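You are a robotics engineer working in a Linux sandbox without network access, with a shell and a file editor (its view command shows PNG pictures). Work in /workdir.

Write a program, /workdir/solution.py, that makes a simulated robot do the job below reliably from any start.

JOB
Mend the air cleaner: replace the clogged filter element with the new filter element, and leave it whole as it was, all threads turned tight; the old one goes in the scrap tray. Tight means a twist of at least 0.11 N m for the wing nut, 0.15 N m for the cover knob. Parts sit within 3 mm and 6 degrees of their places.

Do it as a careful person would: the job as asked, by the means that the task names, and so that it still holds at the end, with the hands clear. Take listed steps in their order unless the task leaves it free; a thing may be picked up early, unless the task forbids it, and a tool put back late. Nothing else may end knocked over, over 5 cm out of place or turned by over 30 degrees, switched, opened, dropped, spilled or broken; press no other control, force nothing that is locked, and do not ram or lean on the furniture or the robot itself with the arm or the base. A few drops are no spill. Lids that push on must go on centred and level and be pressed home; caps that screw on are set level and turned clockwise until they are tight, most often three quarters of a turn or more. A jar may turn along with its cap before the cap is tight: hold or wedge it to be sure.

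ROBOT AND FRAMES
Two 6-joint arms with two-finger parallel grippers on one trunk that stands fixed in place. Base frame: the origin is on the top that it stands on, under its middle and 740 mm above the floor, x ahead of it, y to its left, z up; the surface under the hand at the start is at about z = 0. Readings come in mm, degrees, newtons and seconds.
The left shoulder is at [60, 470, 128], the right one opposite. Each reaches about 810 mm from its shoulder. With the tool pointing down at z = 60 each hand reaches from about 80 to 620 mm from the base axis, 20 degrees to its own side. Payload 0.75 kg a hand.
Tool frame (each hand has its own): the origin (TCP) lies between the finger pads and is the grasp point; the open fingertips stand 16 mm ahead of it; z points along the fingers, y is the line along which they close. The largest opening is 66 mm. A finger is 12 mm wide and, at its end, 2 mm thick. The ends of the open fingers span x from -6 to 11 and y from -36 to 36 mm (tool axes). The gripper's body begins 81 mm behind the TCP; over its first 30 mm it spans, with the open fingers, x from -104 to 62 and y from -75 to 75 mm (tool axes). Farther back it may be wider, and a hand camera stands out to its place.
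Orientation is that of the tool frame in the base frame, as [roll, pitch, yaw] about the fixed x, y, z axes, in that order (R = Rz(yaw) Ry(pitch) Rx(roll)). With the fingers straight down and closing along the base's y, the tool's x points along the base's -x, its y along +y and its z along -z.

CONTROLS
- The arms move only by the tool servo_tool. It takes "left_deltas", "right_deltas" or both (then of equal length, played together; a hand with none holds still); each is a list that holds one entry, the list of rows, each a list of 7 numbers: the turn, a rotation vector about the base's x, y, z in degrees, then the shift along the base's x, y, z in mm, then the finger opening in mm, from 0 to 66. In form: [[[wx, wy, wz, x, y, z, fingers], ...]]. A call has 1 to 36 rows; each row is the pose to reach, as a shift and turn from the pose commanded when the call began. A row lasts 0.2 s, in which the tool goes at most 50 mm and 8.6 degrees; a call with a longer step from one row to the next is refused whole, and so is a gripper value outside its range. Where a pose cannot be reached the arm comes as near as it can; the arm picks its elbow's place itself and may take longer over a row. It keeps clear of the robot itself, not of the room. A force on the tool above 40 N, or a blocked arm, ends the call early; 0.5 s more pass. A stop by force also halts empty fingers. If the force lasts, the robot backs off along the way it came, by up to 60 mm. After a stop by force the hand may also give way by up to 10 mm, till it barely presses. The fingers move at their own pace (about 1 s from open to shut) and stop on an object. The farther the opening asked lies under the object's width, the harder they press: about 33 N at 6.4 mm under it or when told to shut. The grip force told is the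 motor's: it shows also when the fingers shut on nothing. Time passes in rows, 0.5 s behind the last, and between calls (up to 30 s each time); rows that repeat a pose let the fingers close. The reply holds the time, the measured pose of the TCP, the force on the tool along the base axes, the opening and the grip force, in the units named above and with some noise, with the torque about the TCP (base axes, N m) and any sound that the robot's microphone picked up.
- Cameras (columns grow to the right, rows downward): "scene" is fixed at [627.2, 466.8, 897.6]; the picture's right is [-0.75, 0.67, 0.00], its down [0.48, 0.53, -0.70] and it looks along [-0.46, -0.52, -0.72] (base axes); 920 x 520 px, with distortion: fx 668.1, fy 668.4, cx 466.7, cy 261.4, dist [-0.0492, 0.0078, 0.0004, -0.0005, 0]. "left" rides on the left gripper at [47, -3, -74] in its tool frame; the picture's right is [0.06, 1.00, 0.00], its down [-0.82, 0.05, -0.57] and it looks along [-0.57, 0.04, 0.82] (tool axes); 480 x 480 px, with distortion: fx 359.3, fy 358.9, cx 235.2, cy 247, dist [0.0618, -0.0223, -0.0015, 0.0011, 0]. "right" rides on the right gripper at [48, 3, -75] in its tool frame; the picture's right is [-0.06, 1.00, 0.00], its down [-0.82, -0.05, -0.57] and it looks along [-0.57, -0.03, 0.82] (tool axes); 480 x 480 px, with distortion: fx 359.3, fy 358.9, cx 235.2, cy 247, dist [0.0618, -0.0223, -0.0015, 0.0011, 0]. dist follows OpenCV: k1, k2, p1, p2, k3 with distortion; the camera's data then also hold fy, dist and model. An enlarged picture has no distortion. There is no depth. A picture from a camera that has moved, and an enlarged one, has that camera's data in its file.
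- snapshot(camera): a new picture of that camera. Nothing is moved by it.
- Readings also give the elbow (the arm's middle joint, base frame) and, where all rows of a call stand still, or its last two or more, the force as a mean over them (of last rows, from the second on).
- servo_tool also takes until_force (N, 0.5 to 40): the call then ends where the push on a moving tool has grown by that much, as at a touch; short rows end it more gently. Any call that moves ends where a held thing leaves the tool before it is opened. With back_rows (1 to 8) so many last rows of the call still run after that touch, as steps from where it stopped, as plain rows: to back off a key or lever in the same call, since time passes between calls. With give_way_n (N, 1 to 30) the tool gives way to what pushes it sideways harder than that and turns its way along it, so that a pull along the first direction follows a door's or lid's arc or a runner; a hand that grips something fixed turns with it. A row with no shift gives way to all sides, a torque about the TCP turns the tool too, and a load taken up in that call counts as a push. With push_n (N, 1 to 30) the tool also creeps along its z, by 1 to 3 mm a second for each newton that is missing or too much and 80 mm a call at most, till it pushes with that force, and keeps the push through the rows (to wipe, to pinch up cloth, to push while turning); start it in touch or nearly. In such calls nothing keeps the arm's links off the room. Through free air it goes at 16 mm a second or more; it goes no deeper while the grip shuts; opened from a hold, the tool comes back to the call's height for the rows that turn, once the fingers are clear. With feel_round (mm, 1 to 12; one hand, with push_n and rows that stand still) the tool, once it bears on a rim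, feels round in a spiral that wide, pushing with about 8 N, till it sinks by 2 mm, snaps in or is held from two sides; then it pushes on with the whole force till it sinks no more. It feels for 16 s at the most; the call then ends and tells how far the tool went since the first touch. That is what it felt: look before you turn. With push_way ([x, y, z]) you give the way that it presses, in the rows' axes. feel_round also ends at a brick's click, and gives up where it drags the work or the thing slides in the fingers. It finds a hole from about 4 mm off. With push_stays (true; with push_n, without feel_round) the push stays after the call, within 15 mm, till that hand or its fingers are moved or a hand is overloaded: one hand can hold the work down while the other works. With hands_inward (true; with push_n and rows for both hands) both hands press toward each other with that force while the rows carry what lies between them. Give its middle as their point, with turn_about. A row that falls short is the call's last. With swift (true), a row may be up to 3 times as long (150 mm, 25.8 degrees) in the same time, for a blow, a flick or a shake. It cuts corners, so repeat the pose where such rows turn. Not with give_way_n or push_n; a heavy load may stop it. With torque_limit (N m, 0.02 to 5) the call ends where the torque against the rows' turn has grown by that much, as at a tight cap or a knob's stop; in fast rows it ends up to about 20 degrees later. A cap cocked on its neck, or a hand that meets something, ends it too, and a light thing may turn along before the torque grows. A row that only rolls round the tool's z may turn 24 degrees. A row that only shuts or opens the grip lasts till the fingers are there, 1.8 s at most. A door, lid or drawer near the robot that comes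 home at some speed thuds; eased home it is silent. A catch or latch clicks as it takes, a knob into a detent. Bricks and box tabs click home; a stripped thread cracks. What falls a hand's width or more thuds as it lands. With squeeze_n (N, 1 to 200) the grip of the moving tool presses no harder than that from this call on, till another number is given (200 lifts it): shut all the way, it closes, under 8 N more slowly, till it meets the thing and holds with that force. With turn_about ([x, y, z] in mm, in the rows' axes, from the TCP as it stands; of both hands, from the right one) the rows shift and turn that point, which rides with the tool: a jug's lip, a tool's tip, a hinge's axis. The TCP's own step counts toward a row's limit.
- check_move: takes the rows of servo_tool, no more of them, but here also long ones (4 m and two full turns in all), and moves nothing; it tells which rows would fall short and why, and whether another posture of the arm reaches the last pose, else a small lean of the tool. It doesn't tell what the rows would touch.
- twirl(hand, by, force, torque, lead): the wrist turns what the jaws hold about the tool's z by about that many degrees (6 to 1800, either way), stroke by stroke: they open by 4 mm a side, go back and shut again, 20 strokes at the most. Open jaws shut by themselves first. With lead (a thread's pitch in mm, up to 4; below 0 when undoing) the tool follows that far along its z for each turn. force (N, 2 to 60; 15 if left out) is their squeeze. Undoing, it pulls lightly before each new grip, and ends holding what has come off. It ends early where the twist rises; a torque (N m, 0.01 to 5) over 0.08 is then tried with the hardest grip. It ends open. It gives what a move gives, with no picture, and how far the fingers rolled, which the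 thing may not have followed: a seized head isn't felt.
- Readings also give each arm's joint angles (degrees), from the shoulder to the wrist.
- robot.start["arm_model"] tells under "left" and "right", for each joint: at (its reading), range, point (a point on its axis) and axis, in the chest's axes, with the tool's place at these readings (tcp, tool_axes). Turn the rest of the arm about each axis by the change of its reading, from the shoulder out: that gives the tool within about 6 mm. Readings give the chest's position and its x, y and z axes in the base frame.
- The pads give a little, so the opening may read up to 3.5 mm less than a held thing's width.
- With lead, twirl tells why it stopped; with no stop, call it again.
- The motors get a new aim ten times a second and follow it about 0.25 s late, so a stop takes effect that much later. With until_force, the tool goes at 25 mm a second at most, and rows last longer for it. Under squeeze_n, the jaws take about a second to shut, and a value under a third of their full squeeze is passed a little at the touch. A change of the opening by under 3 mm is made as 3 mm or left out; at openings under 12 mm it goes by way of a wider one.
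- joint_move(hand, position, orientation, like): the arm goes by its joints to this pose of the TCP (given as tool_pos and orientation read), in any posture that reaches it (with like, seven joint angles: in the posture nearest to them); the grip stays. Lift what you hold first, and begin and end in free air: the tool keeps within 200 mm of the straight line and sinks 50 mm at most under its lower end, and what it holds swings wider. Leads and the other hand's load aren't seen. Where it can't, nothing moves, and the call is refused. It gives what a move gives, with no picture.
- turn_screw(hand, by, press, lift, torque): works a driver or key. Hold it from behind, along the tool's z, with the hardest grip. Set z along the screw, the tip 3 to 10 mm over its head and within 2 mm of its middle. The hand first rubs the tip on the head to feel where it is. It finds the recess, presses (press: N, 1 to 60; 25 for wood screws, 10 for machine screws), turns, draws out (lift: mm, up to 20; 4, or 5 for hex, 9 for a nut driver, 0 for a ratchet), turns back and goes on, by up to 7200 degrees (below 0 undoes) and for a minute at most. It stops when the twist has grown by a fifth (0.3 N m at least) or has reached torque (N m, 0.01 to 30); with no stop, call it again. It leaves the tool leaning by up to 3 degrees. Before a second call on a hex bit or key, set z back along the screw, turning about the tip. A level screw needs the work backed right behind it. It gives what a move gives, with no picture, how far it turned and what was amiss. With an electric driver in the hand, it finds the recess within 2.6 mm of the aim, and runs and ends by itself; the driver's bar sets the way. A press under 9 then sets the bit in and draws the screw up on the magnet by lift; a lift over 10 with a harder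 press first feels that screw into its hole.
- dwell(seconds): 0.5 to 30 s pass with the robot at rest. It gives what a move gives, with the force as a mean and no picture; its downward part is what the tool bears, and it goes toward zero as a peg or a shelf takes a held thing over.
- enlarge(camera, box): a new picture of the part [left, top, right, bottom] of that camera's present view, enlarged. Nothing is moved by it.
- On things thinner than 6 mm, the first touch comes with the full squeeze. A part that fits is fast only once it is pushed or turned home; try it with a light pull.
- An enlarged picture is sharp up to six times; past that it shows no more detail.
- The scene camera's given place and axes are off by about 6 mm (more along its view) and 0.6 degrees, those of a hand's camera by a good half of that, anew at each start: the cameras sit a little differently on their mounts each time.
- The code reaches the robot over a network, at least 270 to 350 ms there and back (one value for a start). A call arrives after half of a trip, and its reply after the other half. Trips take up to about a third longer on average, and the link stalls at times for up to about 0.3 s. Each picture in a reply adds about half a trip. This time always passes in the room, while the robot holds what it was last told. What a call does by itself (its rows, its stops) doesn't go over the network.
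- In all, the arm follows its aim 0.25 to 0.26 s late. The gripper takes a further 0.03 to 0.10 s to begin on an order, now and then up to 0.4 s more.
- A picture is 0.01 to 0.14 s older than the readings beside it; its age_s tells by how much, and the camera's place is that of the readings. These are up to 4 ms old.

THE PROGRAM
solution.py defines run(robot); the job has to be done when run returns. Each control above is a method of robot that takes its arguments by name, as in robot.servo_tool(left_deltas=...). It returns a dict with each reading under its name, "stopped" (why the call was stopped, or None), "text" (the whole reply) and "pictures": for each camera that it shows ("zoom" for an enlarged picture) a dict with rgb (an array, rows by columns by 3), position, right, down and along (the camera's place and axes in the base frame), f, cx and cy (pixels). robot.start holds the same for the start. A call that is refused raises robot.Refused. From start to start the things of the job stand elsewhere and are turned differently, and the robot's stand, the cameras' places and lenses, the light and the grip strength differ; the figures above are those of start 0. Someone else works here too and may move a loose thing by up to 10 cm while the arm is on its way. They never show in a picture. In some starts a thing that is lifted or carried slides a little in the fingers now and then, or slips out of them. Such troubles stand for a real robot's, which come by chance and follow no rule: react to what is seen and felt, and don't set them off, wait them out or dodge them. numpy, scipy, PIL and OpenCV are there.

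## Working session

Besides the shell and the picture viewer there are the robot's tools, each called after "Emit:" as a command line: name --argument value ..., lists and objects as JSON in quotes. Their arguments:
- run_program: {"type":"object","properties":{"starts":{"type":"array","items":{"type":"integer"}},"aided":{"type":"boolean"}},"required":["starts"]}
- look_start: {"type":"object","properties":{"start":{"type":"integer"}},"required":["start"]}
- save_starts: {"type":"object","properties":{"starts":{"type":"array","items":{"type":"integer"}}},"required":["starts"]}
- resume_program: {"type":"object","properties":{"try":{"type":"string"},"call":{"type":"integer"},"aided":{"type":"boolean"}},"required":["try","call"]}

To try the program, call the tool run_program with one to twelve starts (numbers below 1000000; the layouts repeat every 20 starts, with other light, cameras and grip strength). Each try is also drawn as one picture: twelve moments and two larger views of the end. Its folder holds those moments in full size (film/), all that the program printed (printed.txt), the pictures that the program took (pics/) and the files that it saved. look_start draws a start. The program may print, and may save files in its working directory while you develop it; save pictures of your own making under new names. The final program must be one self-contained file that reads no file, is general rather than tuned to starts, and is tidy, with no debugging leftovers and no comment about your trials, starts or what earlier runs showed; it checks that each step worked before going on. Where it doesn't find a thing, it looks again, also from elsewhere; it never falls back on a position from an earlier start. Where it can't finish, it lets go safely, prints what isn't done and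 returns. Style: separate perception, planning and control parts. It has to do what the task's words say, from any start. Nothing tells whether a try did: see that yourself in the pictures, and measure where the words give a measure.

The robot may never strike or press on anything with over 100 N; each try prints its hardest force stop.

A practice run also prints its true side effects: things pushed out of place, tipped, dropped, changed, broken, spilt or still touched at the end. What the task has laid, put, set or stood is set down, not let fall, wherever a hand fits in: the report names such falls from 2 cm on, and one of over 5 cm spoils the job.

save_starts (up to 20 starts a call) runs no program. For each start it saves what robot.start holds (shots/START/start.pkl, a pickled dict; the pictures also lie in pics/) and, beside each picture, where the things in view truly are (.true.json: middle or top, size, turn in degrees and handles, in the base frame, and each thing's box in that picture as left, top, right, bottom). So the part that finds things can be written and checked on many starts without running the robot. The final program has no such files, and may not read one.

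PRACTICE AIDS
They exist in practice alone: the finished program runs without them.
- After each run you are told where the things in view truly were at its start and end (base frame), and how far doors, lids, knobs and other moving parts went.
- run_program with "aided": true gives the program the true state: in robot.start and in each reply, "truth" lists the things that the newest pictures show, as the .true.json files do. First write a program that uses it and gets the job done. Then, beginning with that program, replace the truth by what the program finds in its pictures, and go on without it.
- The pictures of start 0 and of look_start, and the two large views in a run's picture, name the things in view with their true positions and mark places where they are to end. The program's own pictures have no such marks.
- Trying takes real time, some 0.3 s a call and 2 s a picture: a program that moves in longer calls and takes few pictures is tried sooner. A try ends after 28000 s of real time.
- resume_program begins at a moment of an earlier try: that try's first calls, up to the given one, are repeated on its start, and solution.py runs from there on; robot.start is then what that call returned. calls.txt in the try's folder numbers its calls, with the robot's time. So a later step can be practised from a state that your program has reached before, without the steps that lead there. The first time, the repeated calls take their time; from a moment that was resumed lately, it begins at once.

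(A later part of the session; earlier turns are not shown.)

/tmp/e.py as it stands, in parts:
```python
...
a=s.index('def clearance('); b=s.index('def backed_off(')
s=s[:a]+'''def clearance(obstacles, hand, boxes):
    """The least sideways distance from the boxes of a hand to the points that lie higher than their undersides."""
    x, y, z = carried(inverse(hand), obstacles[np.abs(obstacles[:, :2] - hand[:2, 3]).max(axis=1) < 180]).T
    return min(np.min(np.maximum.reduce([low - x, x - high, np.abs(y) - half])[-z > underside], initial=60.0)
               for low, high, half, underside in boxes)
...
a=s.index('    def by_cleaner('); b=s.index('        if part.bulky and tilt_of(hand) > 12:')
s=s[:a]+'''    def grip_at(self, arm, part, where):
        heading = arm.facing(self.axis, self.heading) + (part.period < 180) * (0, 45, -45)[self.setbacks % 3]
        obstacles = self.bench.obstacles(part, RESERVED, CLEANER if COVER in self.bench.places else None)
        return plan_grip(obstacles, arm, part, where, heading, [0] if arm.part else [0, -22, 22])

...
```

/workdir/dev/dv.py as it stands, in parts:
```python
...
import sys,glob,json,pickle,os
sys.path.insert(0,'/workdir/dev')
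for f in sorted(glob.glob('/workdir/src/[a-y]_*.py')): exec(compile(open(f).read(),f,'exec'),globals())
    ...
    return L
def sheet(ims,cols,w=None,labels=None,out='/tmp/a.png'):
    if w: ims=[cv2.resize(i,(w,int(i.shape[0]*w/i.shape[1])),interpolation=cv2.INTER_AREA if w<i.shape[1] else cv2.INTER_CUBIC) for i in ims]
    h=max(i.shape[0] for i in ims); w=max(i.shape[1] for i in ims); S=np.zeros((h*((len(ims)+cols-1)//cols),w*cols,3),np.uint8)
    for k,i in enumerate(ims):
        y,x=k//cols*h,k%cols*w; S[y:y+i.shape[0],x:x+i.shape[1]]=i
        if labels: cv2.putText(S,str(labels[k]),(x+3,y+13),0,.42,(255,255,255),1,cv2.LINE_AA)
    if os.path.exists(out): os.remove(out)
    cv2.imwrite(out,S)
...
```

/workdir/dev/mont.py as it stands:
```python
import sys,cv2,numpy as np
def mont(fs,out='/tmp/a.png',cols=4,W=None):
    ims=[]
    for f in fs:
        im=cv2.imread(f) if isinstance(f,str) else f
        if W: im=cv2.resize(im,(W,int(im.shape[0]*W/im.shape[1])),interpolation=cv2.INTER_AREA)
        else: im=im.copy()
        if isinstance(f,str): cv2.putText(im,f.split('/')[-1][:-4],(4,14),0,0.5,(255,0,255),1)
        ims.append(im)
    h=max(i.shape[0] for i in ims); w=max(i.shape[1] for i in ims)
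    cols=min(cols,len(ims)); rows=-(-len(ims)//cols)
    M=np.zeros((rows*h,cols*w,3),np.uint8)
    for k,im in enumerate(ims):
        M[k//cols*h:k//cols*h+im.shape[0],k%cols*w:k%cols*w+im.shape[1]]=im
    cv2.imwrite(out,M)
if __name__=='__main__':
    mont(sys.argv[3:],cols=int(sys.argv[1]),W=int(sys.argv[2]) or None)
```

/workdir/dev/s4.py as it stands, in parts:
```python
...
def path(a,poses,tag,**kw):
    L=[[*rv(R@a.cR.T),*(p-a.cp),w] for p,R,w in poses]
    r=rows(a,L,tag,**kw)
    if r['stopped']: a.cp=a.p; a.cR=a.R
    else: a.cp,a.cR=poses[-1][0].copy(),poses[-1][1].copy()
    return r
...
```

```bash
cd /workdir; ls runs/057_start1100/pics | head -20; cat runs/057_start1100/pics/$(ls runs/057_start1100/pics | grep json | sed -n 10p); for d in runs/057_*; do echo $d; awk '{print $4}' $d/calls.txt | sort | uniq -c | tr '\n' ' '; tail -1 $d/calls.txt; cat $d/printed.txt; done
```

```text
000_left.json
000_left.png
000_right.json
000_right.png
000_scene.json
000_scene.png
006_scene.json
006_scene.png
010_left.json
010_left.png
013_left.json
013_left.png
017_left.json
017_left.png
021_left.json
021_left.png
025_left.json
025_left.png
028_left.json
028_left.png
{"position": [335.6, 423.3, 372.4], "right": [0.9869, 0.1518, 0.0546], "down": [0.0979, -0.833, 0.5444], "along": [0.1281, -0.5319, -0.837], "f": 359.3, "cx": 235.2, "cy": 247.0, "fy": 358.9, "dist": [0.0618, -0.0223, -0.0015, 0.0011, 0], "model": "radial", "age_s": 0.031}runs/057_start1100
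    117 dwell       4 joint_move     959 servo_tool     118 snapshot 1198 1710.7 s servo_tool
runs/057_start1102
    120 dwell       4 joint_move    1034 servo_tool     121 snapshot 1279 1888.2 s servo_tool
runs/057_start1103
    125 dwell       4 joint_move     957 servo_tool     126 snapshot 1212 1741.3 s servo_tool
runs/057_start1104
    133 dwell       5 joint_move    1036 servo_tool     134 snapshot 1308 1885.1 s servo_tool
runs/057_start1105
    148 dwell       5 joint_move    1033 servo_tool     149 snapshot 1335 1884.3 s servo_tool
runs/057_start1106
    159 dwell       7 joint_move    1078 servo_tool     160 snapshot 1404 1962.1 s servo_tool
runs/057_start1107
    135 dwell       5 joint_move    1058 servo_tool     136 snapshot 1334 1870.1 s servo_tool
runs/057_start1109
    139 dwell       5 joint_move    1089 servo_tool     140 snapshot 1373 2014.8 s servo_tool
runs/057_start1111
    119 dwell       6 joint_move     973 servo_tool     120 snapshot 1218 1780.2 s servo_tool
runs/057_start1114
    121 dwell       4 joint_move     998 servo_tool     122 snapshot 1245 1766.0 s servo_tool
runs/057_start1117
    122 dwell       4 joint_move     951 servo_tool     123 snapshot 1200 1750.8 s servo_tool
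runs/057_start1118
    142 dwell       7 joint_move    1092 servo_tool     143 snapshot 1384 1930.4 s servo_tool
```

```bash
cd /workdir; cat src/g_job.py | sed -n 420,760p; cat src/z_run.py; cat dev/hook.py; cat dev/m_job.py; cat dev/t_end.py
```

```text
            self.approach(arm, hand, 14, part.opening)
        else:
            arm.travel(nudged(hand, [0, 0, 12]), pace=20)
        where = upright(self.axis + [0, 0, self.height_of(part)], start)
        if part is NUT:
            wings = yaw_of(self.see_on_stud(NUT))
            heading = start + way * np.clip((way * (wings - start) + 35) % 180 - 35, -10, 120)
            hand, where = self.over_stud(part, heading), upright(where[:3, 3], wings)
            if abs(heading - start) > 8:
                arm.travel(nudged(hand, [0, 0, 16]), pace=20)
            arm.grip(23)
        if arm.glide(hand, longest=4) > 3.5:
            raise Trouble(f"the fingers ran into something at the {part.name}")
        if arm.hand[2, 3] < hand[2, 3] - 2.5:
            arm.glide(hand, longest=4)
        arm.grasp(part, where)

    def follows_pull(self):
        return self.arm.glide(nudged(self.arm.hand, [0, 0, 5]), longest=2, force=5) == 0

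    def unscrew(self, part):
        """Turn a part until it comes free, and keep hold of it."""
        arm = self.arm
        for _ in range(24):
            self.grasp_to_turn(part, 1)
            angle = self.sweep()[1] - self.sweep_heading()
            if not arm.roll(self.axis, angle, PITCH * angle / 360, pace=15):
                raise Trouble(f"the hand was stopped while it turned the {part.name}")
            self.raised[part] = min(self.raised[part] + PITCH * angle / 360, THREAD_LENGTH)
            if self.raised[part] > 4.4 and self.follows_pull():
                return
            arm.release(part.opening)
            if part not in self.homes and self.raised[part] > 2.5:
                self.homes[part] = self.see_on_stud(part)
        raise Trouble(f"the {part.name} does not come off")

    def screw_tight(self, part):
        """Turn a part down its thread stroke by stroke, until the twist shows that it is tight."""
        arm, (end, _) = self.arm, self.sweep()
        while self.raised[part] > -3 * PITCH:
            fresh = arm.part is not None
            if not fresh:
                self.grasp_to_turn(part, -1)
            start = self.sweep_heading()
            pace = 5 if self.raised[part] < 1.7 else 7.5 if fresh else 15
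            angle = end - start
            ran = arm.roll(self.axis, angle, PITCH * angle / 360, 3 if fresh else 0, pace, torque_limit=0.12)
            tight = not ran and self.wind_up(part, end - 10)
            if fresh and part is KNOB and self.follows_pull():
                raise Trouble("the cover knob has not caught its thread")
            self.raised[part] -= PITCH * max(start - self.sweep_heading(), 30) / 360
            arm.release(part.opening)
            if tight:
                return
        raise Trouble(f"the {part.name} does not get tight")

    def wind_up(self, part, end):
        """Turn on in small steps. Tells whether the twist has come to well over what counts as tight."""
        peak = 0.0
        for _ in range(50):
            if self.sweep_heading() < end:
                break
            torque = self.arm.wind(4)
            peak = max(peak, torque)
            if peak > TIGHT[part] + 0.19 or (peak > TIGHT[part] + 0.1 and torque < 0.6 * peak):
                return True
        return False

    # ---- The steps ----

    def move_to_room(self, part):
        """Take a part that lies awkwardly with whichever hand can, and stand it in a roomy place."""
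        for arm in (self.arm, self.other(self.arm)):
            if can_come_to(arm, part, self.grip_at(arm, part, self.bench.places[part])):
                self.pick(arm, part)
                return self.free_hand(arm)
        raise Trouble(f"neither hand can take the {part.name} where it lies")

    def fetch(self, arm, part):
        """Take a part from the bench. If the arm cannot take it from straight above, it is first moved."""
        where = self.checked(arm, lambda: self.bench.places[part])
        if not can_take(arm, part, where[:3, 3]) or tilt_of(self.grip_at(arm, part, where)) > 12:
            self.move_to_room(part)
        self.pick(arm, part)

    def remove(self, part):
        """Take a part off the cleaner and stand it on the bench."""
        if part in self.bench.places:
            return
        if part.bulky:
            self.checked(self.arm, partial(self.room_for, self.arm, part))
        if part in TIGHT:
            self.unscrew(part)
        else:
            self.grasp_on_stud(part)
        if not self.lift_off(self.arm):
            raise Trouble(f"the {part.name} sticks on the stud")
        self.park(self.arm)

    def install(self, part):
        """Put a part on the cleaner, tighten it if it has a thread, and see that it is home."""
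        arm = self.arm
        if self.raised[part] > NOT_HOME:
            self.remove(part)
        if part in self.bench.places:
            home = self.centre_sleeve() if part is NEW_ELEMENT else self.homes.get(part, self.cleaner)
            self.fetch(arm, part)
            self.slide_on(part, self.sweep()[1] if part in TIGHT else self.heading, home)
        if part in TIGHT:
            self.screw_tight(part)
        elif arm.part:
            arm.release(part.opening)
        arm.rise(25)
        if not self.seek_on_stud(part) or self.raised[part] > NOT_HOME:
            raise Trouble(f"the {part.name} has not gone home")

    def in_tray(self, part):
        """Look for the tray. Tells whether a part has been set down inside it."""
        arm = self.taker_of(part)
        if self.take_stock(arm, self.bench.places[TRAY], [TRAY]):
            raise Trouble("the scrap tray is nowhere to be seen")
        return np.all(np.abs((inverse(self.bench.places[TRAY]) @ self.bench.places[part])[:2, 3]) < 40)

    def scrap(self, part):
        """Stand a part in the tray, and see that it is in there."""
        for _ in range(3):
            if self.in_tray(part):
                return
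            arm = self.taker_of(part)
            self.fetch(arm, part)
            self.set_down(arm, nudged(self.bench.places[TRAY], [0, 0, TRAY_FLOOR]))
        raise Trouble(f"the {part.name} does not get into the tray")

    # ---- Mishaps ----

    def free_hand(self, arm):
        """Put down whatever a hand holds, or leave it on the stud if it is fast there."""
        if arm.part and self.lift_off(arm):
            self.park(arm)
        elif arm.opening == 0:
            arm.release(min(66.0, arm.width + 16))

    @staticmethod
    def let_go(arm):
        """Lower what a hand still holds till it rests on something, and open the fingers."""
        if arm.part:
            arm.glide(nudged(arm.hand, [0, 0, -arm.hand[2, 3]]), longest=5)
            arm.release(66)

    def seek(self, arm, part, near):
        """Find all that lies about, and with it a part that may have fallen. Returns the part in its present form."""
        forms = [form for form in PARTS if form.name == part.name]
        for form in forms:
            self.bench.places.pop(form, None)
        missing = self.take_stock(arm, near, list({*forms, *self.loose_things()}))
        for form in forms:
            if form not in missing:
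                near = self.bench.places[form]
                if lies_flat(near) and norm((near - self.cleaner)[:2, 3]) > 120:  # else it may lie on the plate
                    return form
        for spot in (self.cleaner, near):
            views = list(self.views_around(self.arm, spot))
            for form in forms:
                where = find_fallen(views, form, spot)
                if where is not None:
                    self.bench.put(form, where)
                    return form
        raise Trouble(f"the {part.name} is nowhere to be seen")

    def recover(self, part):
        """Free the hands, find out where the part is now, and move it to the bench if it lies awry."""
        arm = self.busy or self.arm
        near = self.bench.places.get(part, arm.hand)
        for each in (arm, self.other(arm)):
            self.free_hand(each)
        if part not in self.bench.places and self.seek_on_stud(part):
            if not part.bulky or self.raised[part] <= NOT_HOME:
                return
        form = self.seek(arm, part, near)
        where = self.bench.places[form]
        if form in SCRAP:
            self.to_do = [(verb, step, form if each is part else each) for verb, step, each in self.to_do]
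        if norm((where - self.cleaner)[:2, 3]) < 2.5 and tilt_of(where) < 4:  # it is on the stud after all
            self.raised[form] = self.bench.places.pop(form)[2, 3] - form.seat
        elif not lies_flat(where):
            self.move_to_room(form)

    def do_next_step(self, tries=8):
        """Do the first step on the list. After a setback, take stock and begin it anew."""
        for self.setbacks in range(tries):
            try:
                if self.setbacks:
                    self.recover(self.to_do[0][2])
                _, step, part = self.to_do[0]
                step(part)
                del self.to_do[0]
                return
            except Trouble:
                if self.setbacks == tries - 1:
                    raise

    def mend(self):
        self.survey()
        self.bench.places[RESERVED] = self.room_for(self.arm, OLD_ELEMENT)
        while self.to_do:
            self.do_next_step()

    def leave(self):
        """Let go safely and take both hands away."""
        for arm in sorted(self.arms, key=lambda arm: arm is not self.busy):
            for action in (self.free_hand, self.let_go, self.withdraw):
                try:
                    action(arm)
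                except (Trouble, self.robot.Refused) as trouble:
                    print(f"While clearing the {arm.side} hand: {trouble}.")


def run(robot):
    job = Job(robot)
    try:
        job.mend()
    except Exception as trouble:  # whatever it is, the hands have to let go safely
        print(f"Stopped: {trouble}.")
        print("Not done: " + "; ".join(f"{verb} the {part.name}" for verb, _, part in job.to_do) + ".")
    job.leave()


# ---- dev hook ----
import pickle as _pk, sys as _sys
np.set_printoptions(precision=2, suppress=True, linewidth=200)
LOG=[]; _F=open('dev.txt','w'); RESUME=None; CUTAT=-1
def say(*a):
    print(' '.join(' '.join(str(x).split()) for x in a),file=_F,flush=True)
class Spy:
    def __init__(s,robot):
        s.r=robot; s.start=robot.start; s.Refused=robot.Refused; s.n=0; s.t=0; s.old=[]
        if RESUME:
            import glob
            rec=_pk.load(open(glob.glob('/workdir/runs/%s*/replies.pkl'%RESUME[0])[0],'rb')); [p.update(rgb=cv2.imdecode(np.frombuffer(p['rgb'],np.uint8),1)) for r in rec for p in (r.get('pictures') or {}).values() if isinstance(p['rgb'],bytes)]; s.start=rec[0]; s.old=rec[1:RESUME[1]+1]
        s.rec=[s.start]; s.truth=s.start.get('truth',[]); s.known={t['name']:t for t in s.truth}; SPY[:]=[s]
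    def __getattr__(s,name):
        def f(**kw):
            if s.n==CUTAT and not CUT: CUT.append(1); say('===== cut'); raise Cut()
            r=s.old[s.n] if s.n<len(s.old) else getattr(s.r,name)(**kw)
            s.n+=1; s.rec.append(r)
            if 'truth' in r and r.get('pictures'): s.truth=r['truth']; s.known.update({t['name']:t for t in s.truth})
            s.t=r.get('time',s.t); s.last=r
            return r
        return f
SPY=[]; CUT=[]
class Cut(BaseException): pass
def truth(robot,name):
    for t in robot.known.values():
        if name in t['name']: return t
def tr(robot,*names):
    for t in robot.truth:
        if any(n in t['name'] for n in names): say('   TRUE',t['name'],t.get('centre'),'yaw',t['yaw'],'tilt',t.get('tilt'),t.get('foot_top_z'))
_play=Arm.play
def play(s,rows,**o):
    ok=_play(s,rows,**o); T=s.hand; f=_sys._getframe(1); st=[]
    while f and len(st)<4 and f.f_code.co_name not in('run','<module>'):
        if f.f_code.co_name not in('_step','_follow'): st.append(f.f_code.co_name)
        f=f.f_back
    snd=[l for l in s.robot.last['text'].split('\n') if l and not l.startswith(('left_','right_','chest','time','stops so','stopped')) and 'joints allow' not in l]
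    say(s.robot.n,'t%.0f'%s.robot.t,s.side[0],'<'.join(st[:3]),np.round(T[:3,3],1),'h%.0f'%heading_of(T),'tl%.1f'%tilt_of(T),'lag',np.round(s._lag()[[1,2,4]],1),'F',np.round(s.force).astype(int),'Tz',s.torque[2],'w',s.width,(s.stopped or '')[:110],snd or '')
    return ok
Arm.play=play
_look=Arm.look
_anchor=Arm.anchor
def anchor(s):
    a=s.adrift; b=s.hand; _anchor(s)
    if a: say(s.robot.n,'t%.0f'%s.robot.t,s.side[0],'ANCHOR moved',np.round(gap(b,s.hand),1),'adrift',s.adrift,'lag',s._lag())
Arm.anchor=anchor
def callers(k=3,skip=('_step','_follow','<genexpr>','<listcomp>')):
    f=_sys._getframe(2); st=[]
    while f and len(st)<k and f.f_code.co_name not in('run','<module>'):
        if f.f_code.co_name not in skip: st.append(f.f_code.co_name)
        f=f.f_back
    return '<'.join(st)
def look(s):
    v=_look(s); v.n=s.robot.n
    LOG.append(dict(n=s.robot.n,side=s.side,truth=s.robot.last.get('truth'),camera=v.camera,mount=s.mount,hand=s.hand,read=s.read,width=s.width,by=callers(),tag=s.part.name if s.part else '',gains=v.gains,frame=frame(),seen=[]))
    return v
JOB=[]
def frame():
    """true frame -> the program's frame"""
    if not JOB or JOB[0].cleaner is None: return np.eye(4)
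    if len(JOB)<2:
        t=truth(SPY[0],'cleaner cover')
        if not t: return np.eye(4)
        y=yaw_of(JOB[0].cleaner); JOB.append(JOB[0].cleaner@inverse(upright([*t['centre'][:2],0],y+wrapped(t['yaw']-y,180)))); say('frame',gap(np.eye(4),JOB[1]))
    return JOB[1]
THINGS=(*PARTS,SLEEVE,TRAY)
_locate=locate
def locate(view,shape,guess,*a,**k):
    r=_locate(view,shape,guess,*a,**k); p=next((p for p in THINGS if p.shape is shape),None)
    name=p.name if p else 'stack'; t=truth(SPY[0],'cleaner cover' if name=='cover' else name) if SPY else None; d=''
    if t and t in SPY[0].truth and r.support:
        h=(p.height if p else 30)/2; c=carried(inverse(frame()),carried(r.pose,[0,0,h])); per=p.period if p else 180
        d='ERR %s yaw %.1f tilt %.1f/%s'%(np.round(c-t['centre'],1),wrapped(yaw_of(inverse(frame())@r.pose)-t['yaw'],per) if per else 0,tilt_of(r.pose),t.get('tilt'))
    if r.support and min(r[1:3])>.6 or 'sightings' not in callers(1): say('   SEE',name,callers(2),'c%.2f s%.2f v%.2f'%r[1:4],np.round(r.pose[:3,3],1),'moved',np.round(gap(guess,r.pose),1),d)
    if LOG and getattr(view,'n',0)==LOG[-1]['n']: LOG[-1]['seen'].append((name,guess,r.pose,r[1:3],a,k))
    return r
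_ji=Job.__init__
def _j(s,robot): JOB[:]=[s]; _ji(s,robot)
Job.__init__=_j
_ti=Trouble.__init__
def _t(s,*a): say('!!! TROUBLE',callers(4),*a); Exception.__init__(s,*a)
Trouble.__init__=_t
TAG=['']
Arm.look=look
def save(): _pk.dump(LOG,open('log.pkl','wb')); JOB and _pk.dump(dict(bare=JOB[0].bench.bare,things={k.name:[tuple(p) for p in placed(k.shape,v)] for k,v in JOB[0].bench.places.items()},errors=[a.errors for a in JOB[0].arms],cleaner=JOB[0].cleaner),open('bench.pkl','wb')); _pk.dump(squeeze(SPY[0].rec),open("replies.pkl","wb"))
_sur=Bench.surprises
def sur(s,view,p):
    r=_sur(s,view,p)
    if r.any(): say('!!! SURPRISE',callers(4),'view',view.n,'cells',r.sum(),'at',s.cells[r].mean(0),'near',p)
    return r
Bench.surprises=sur
_att=Job.do_next_step
def att(s):
    _,step,part=s.to_do[0]; say('=== STEP',step.__name__,part.name,'call',s.robot.n,'t',s.robot.t); r=_att(s)
    if step.__name__=='install':
        for t in s.robot.truth:
            if any(k in t['name'] for k in ('element','sleeve','washer','nut','cover')) and norm(carried(frame(),t['centre'])[:2]-s.axis[:2])<20:
                say('   END',t['name'],np.round(carried(frame(),t['centre'])-s.axis,1),'yaw',t['yaw'],'tilt',t.get('tilt'))
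    return r
Job.do_next_step=att
def squeeze(rec):
    for r in rec:
        for p in (r.get('pictures') or {}).values():
            if isinstance(p.get('rgb'),np.ndarray): p['rgb']=cv2.imencode('.png',np.ascontiguousarray(p['rgb']))[1].tobytes()
    return rec
def run(robot):
    robot=Spy(robot)
    try:
        j=Job(robot)
        try: j.mend(); say('DONE',robot.t)
        except (Trouble,robot.Refused) as t: say('FAILED',t)
        j.leave()
    finally: save()
import sys,glob,re,numpy as np
for d in sorted(glob.glob('/workdir/runs/%s_*'%sys.argv[1])):
    step=None; T={}; E={}
    for l in open(d+'/dev.txt'):
        if l.startswith('=== STEP'): step=' '.join(l.split(' call')[0].split()[2:])
        m=re.search(r'wind<wind_up.*Tz ([-\d.]+)',l)
        if m: T[step]=max(T.get(step,0),float(m[1]))
        m=re.match(r'END (.*?) \[(.*?)\] yaw (\S+) tilt (\S+)',l)
        if m: E[m[1]]=(np.array(m[2].split(),float),float(m[3]),m[4])
    print(d[-8:],' '.join('%s %.2f'%(k[8:],v) for k,v in T.items()),'|',' '.join('%s r%.1f z%.0f t%s'%(k.split()[0] if 'cover' not in k else k[-5:],np.hypot(*v[0][:2]),v[0][2],v[2]) for k,v in E.items()))
```

```bash
cd /workdir; cat > dev/t_sheet.py <<'E'
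import sys,glob,os,json
sys.path.insert(0,'/workdir/dev')
from dv import *
d=glob.glob('/workdir/runs/%s'%sys.argv[1])[0]
lo=int(sys.argv[2]) if len(sys.argv)>2 else 0; hi=int(sys.argv[3]) if len(sys.argv)>3 else 99999
w=int(sys.argv[4]) if len(sys.argv)>4 else 150; cols=int(sys.argv[5]) if len(sys.argv)>5 else 13
fs=sorted((f for f in glob.glob(d+'/pics/*.png') if 'scene' not in f),key=lambda f:int(os.path.basename(f).split('_')[0]))
fs=[f for f in fs if lo<=int(os.path.basename(f).split('_')[0])<=hi]
sheet([cv2.imread(f) for f in fs],cols,w,[os.path.basename(f)[:-4].replace('_left','L').replace('_right','R') for f in fs],out=sys.argv[6] if len(sys.argv)>6 else '/tmp/a.png')
print(len(fs))
E
python dev/t_sheet.py 057_start1100 90 9999 170 11
```

```text
96
```

View /tmp/a.png

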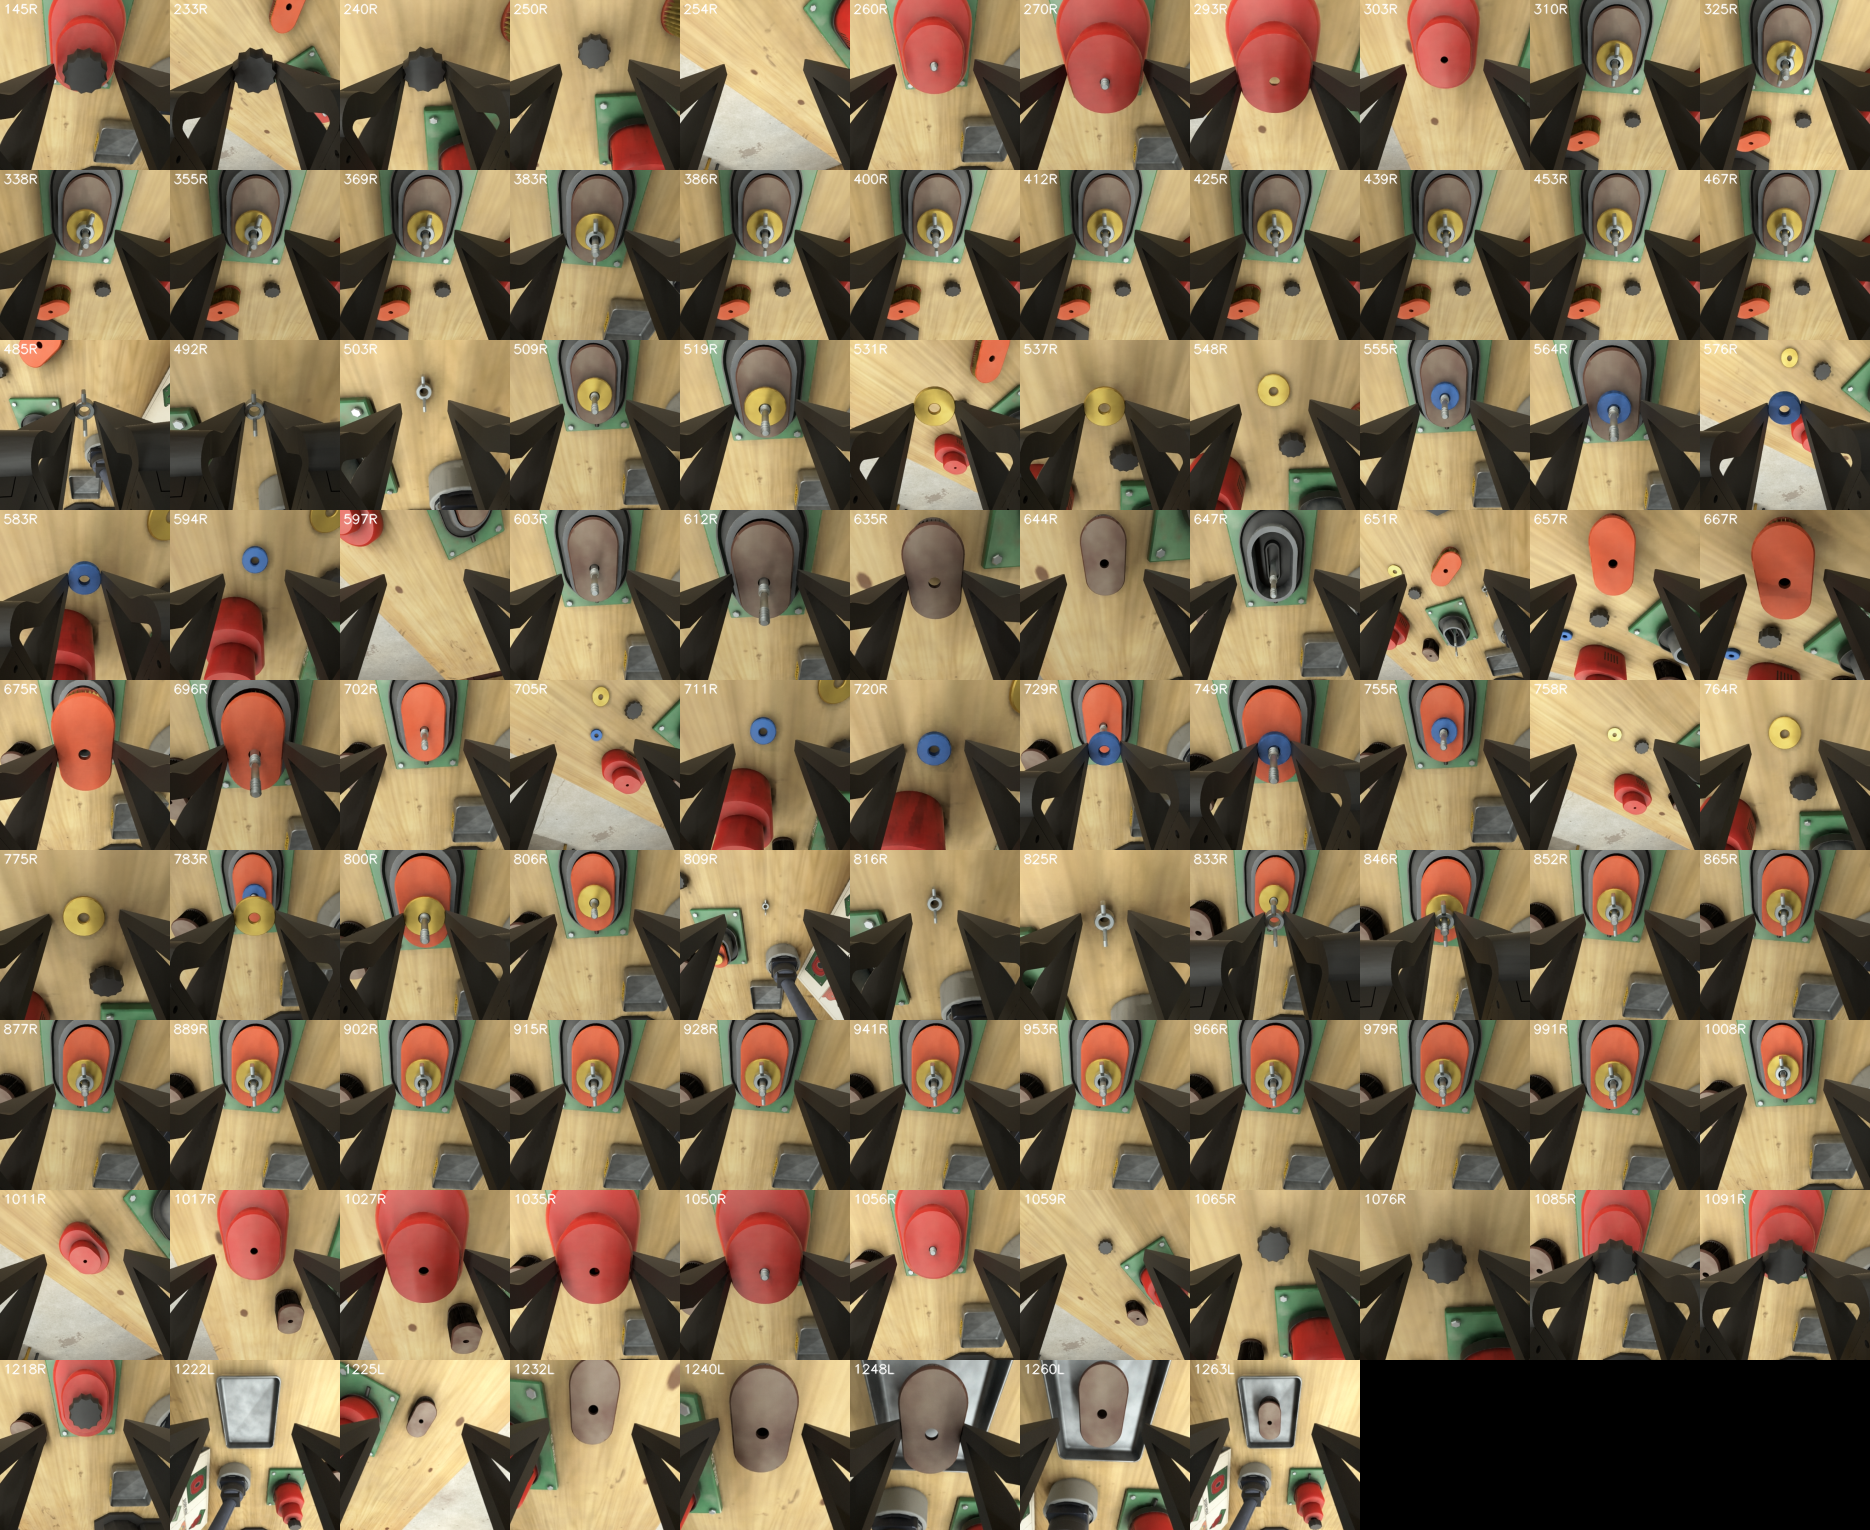

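```bash
cd /workdir; for s in 1102 1103 1104 1105 1106 1107 1109 1111 1114 1117 1118; do python dev/t_sheet.py 057_start$s 110 9999 150 13 /tmp/s$s.png; done
```

```text
99
104
112
125
135
111
118
98
100
101
121
```

View /tmp/s1106.png

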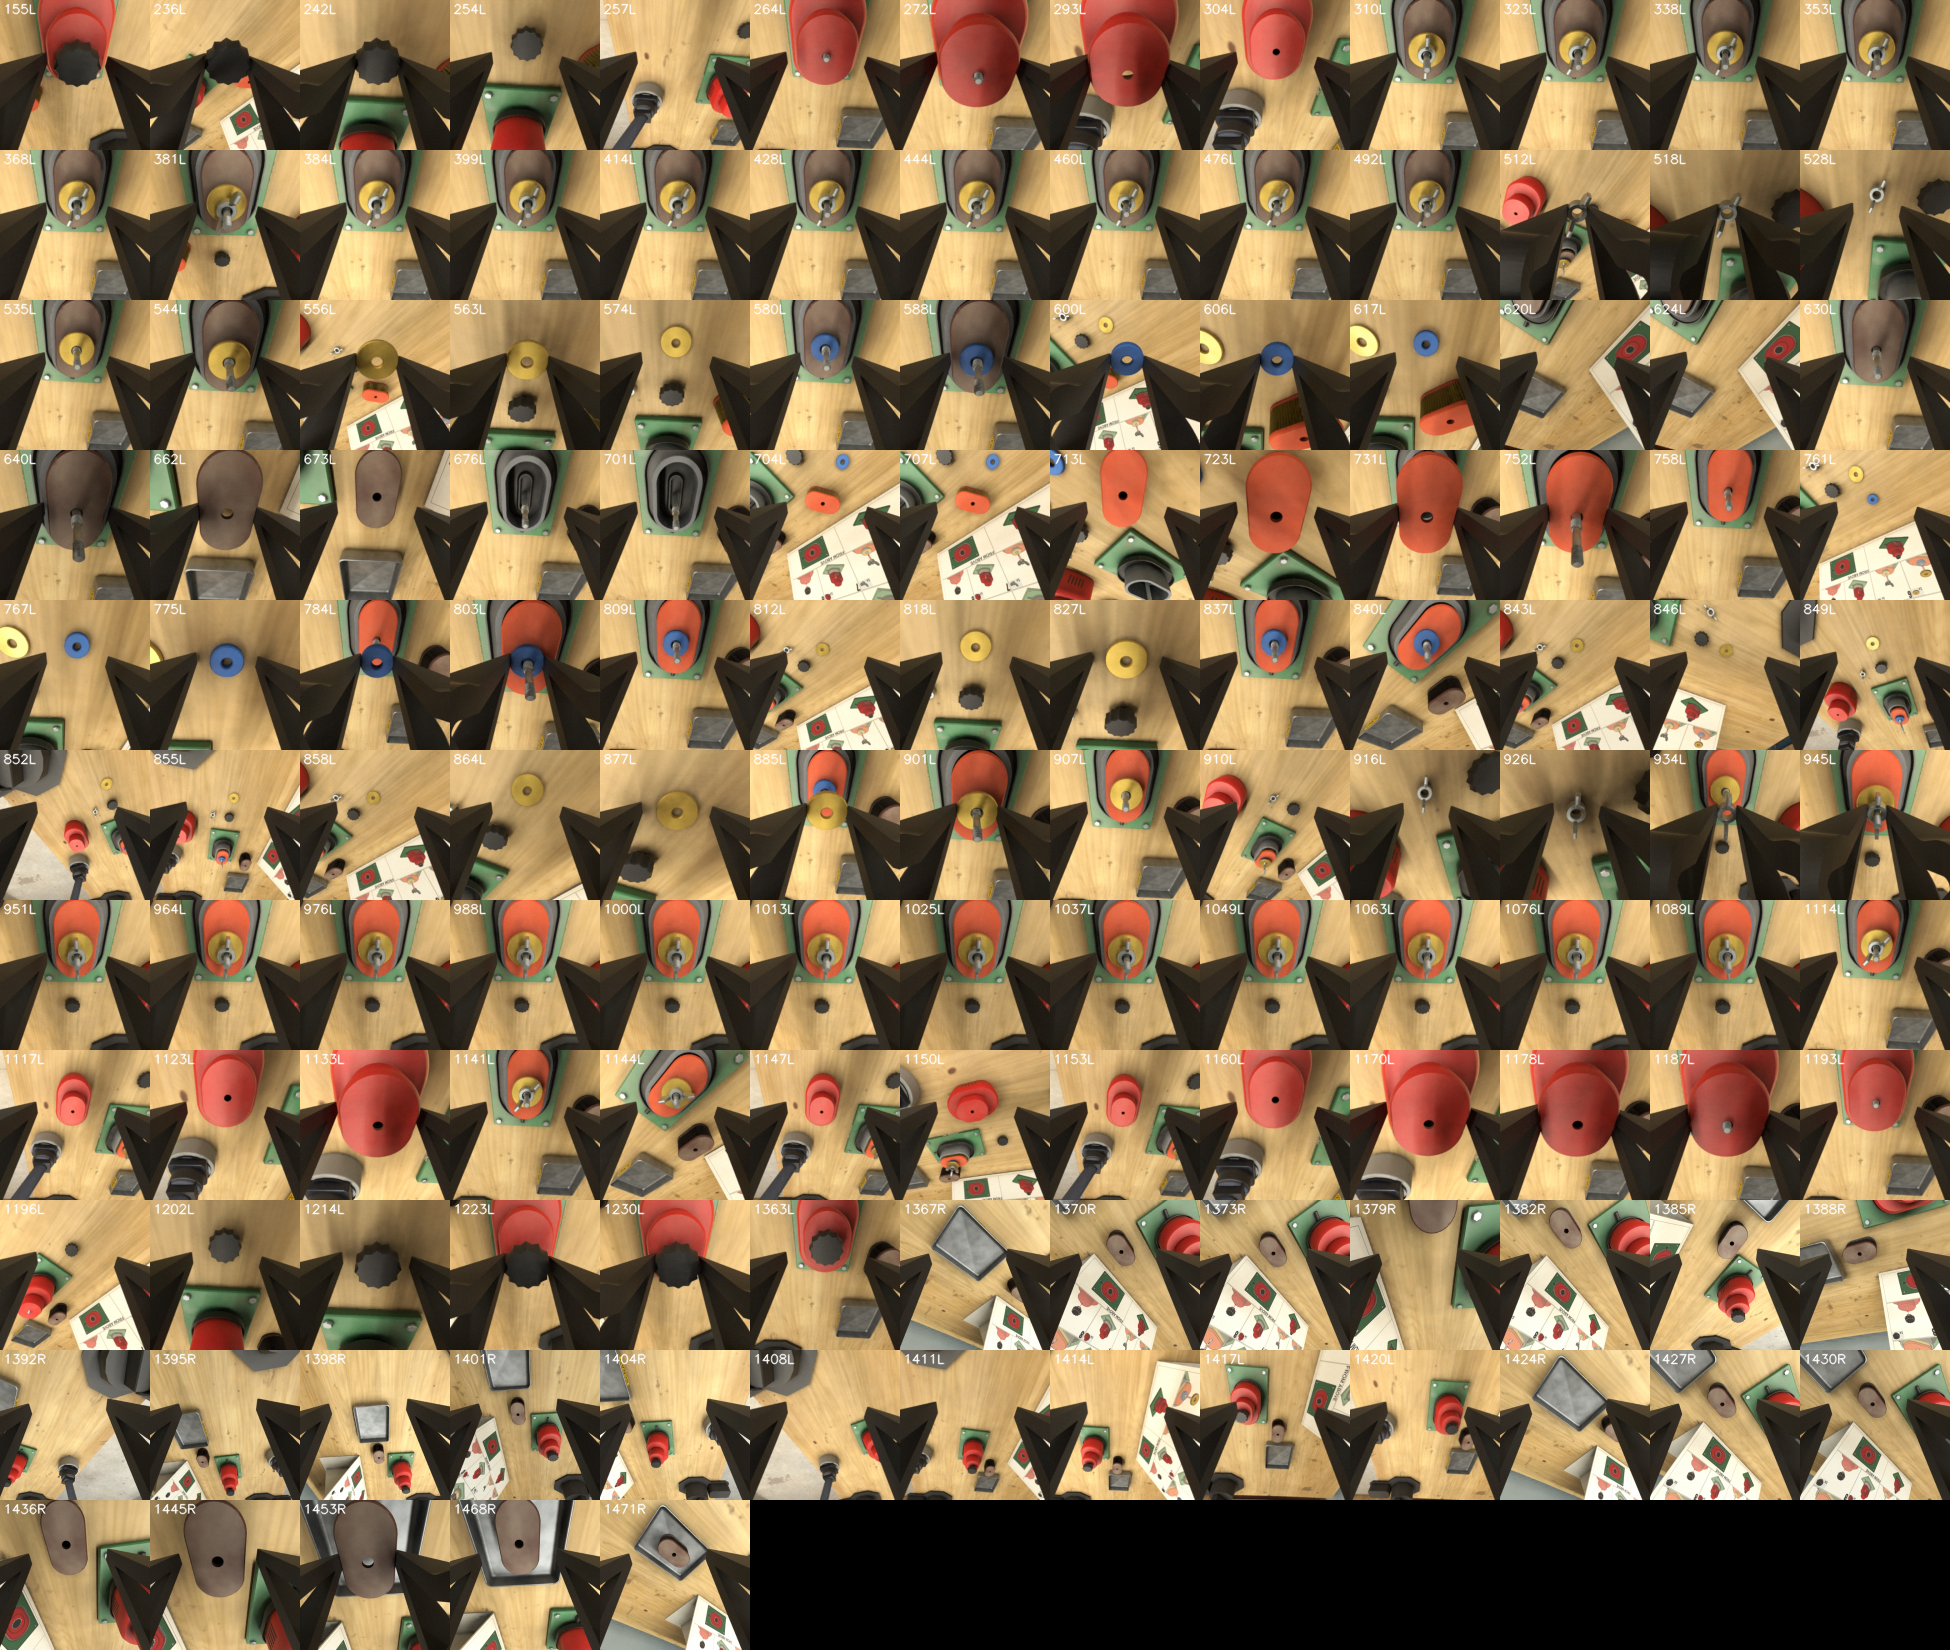

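View /tmp/s1105.png

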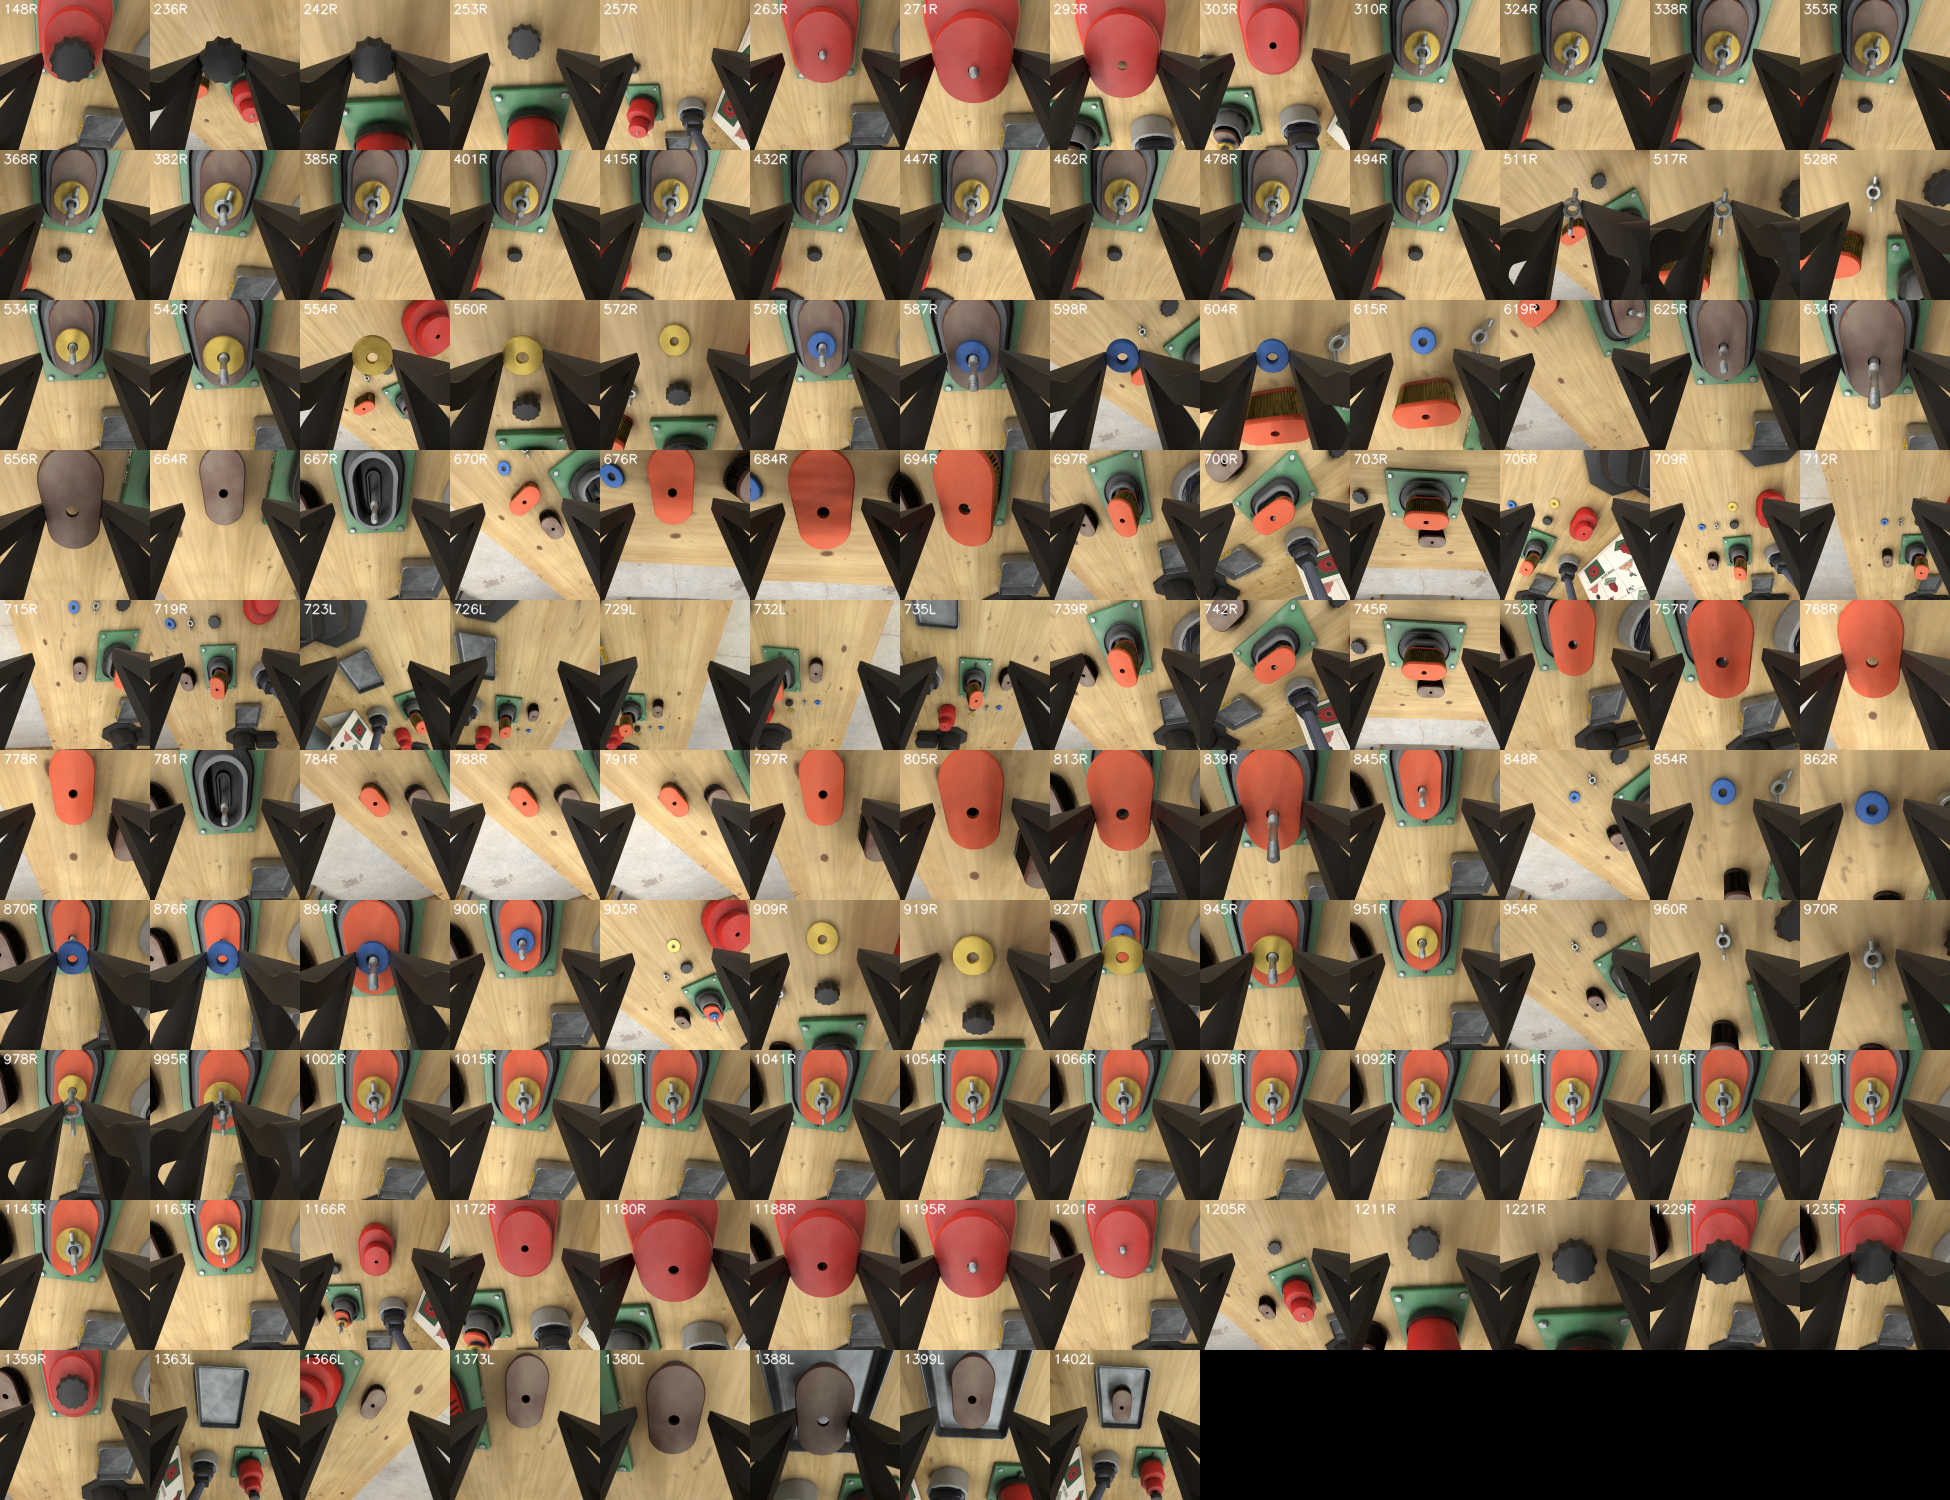

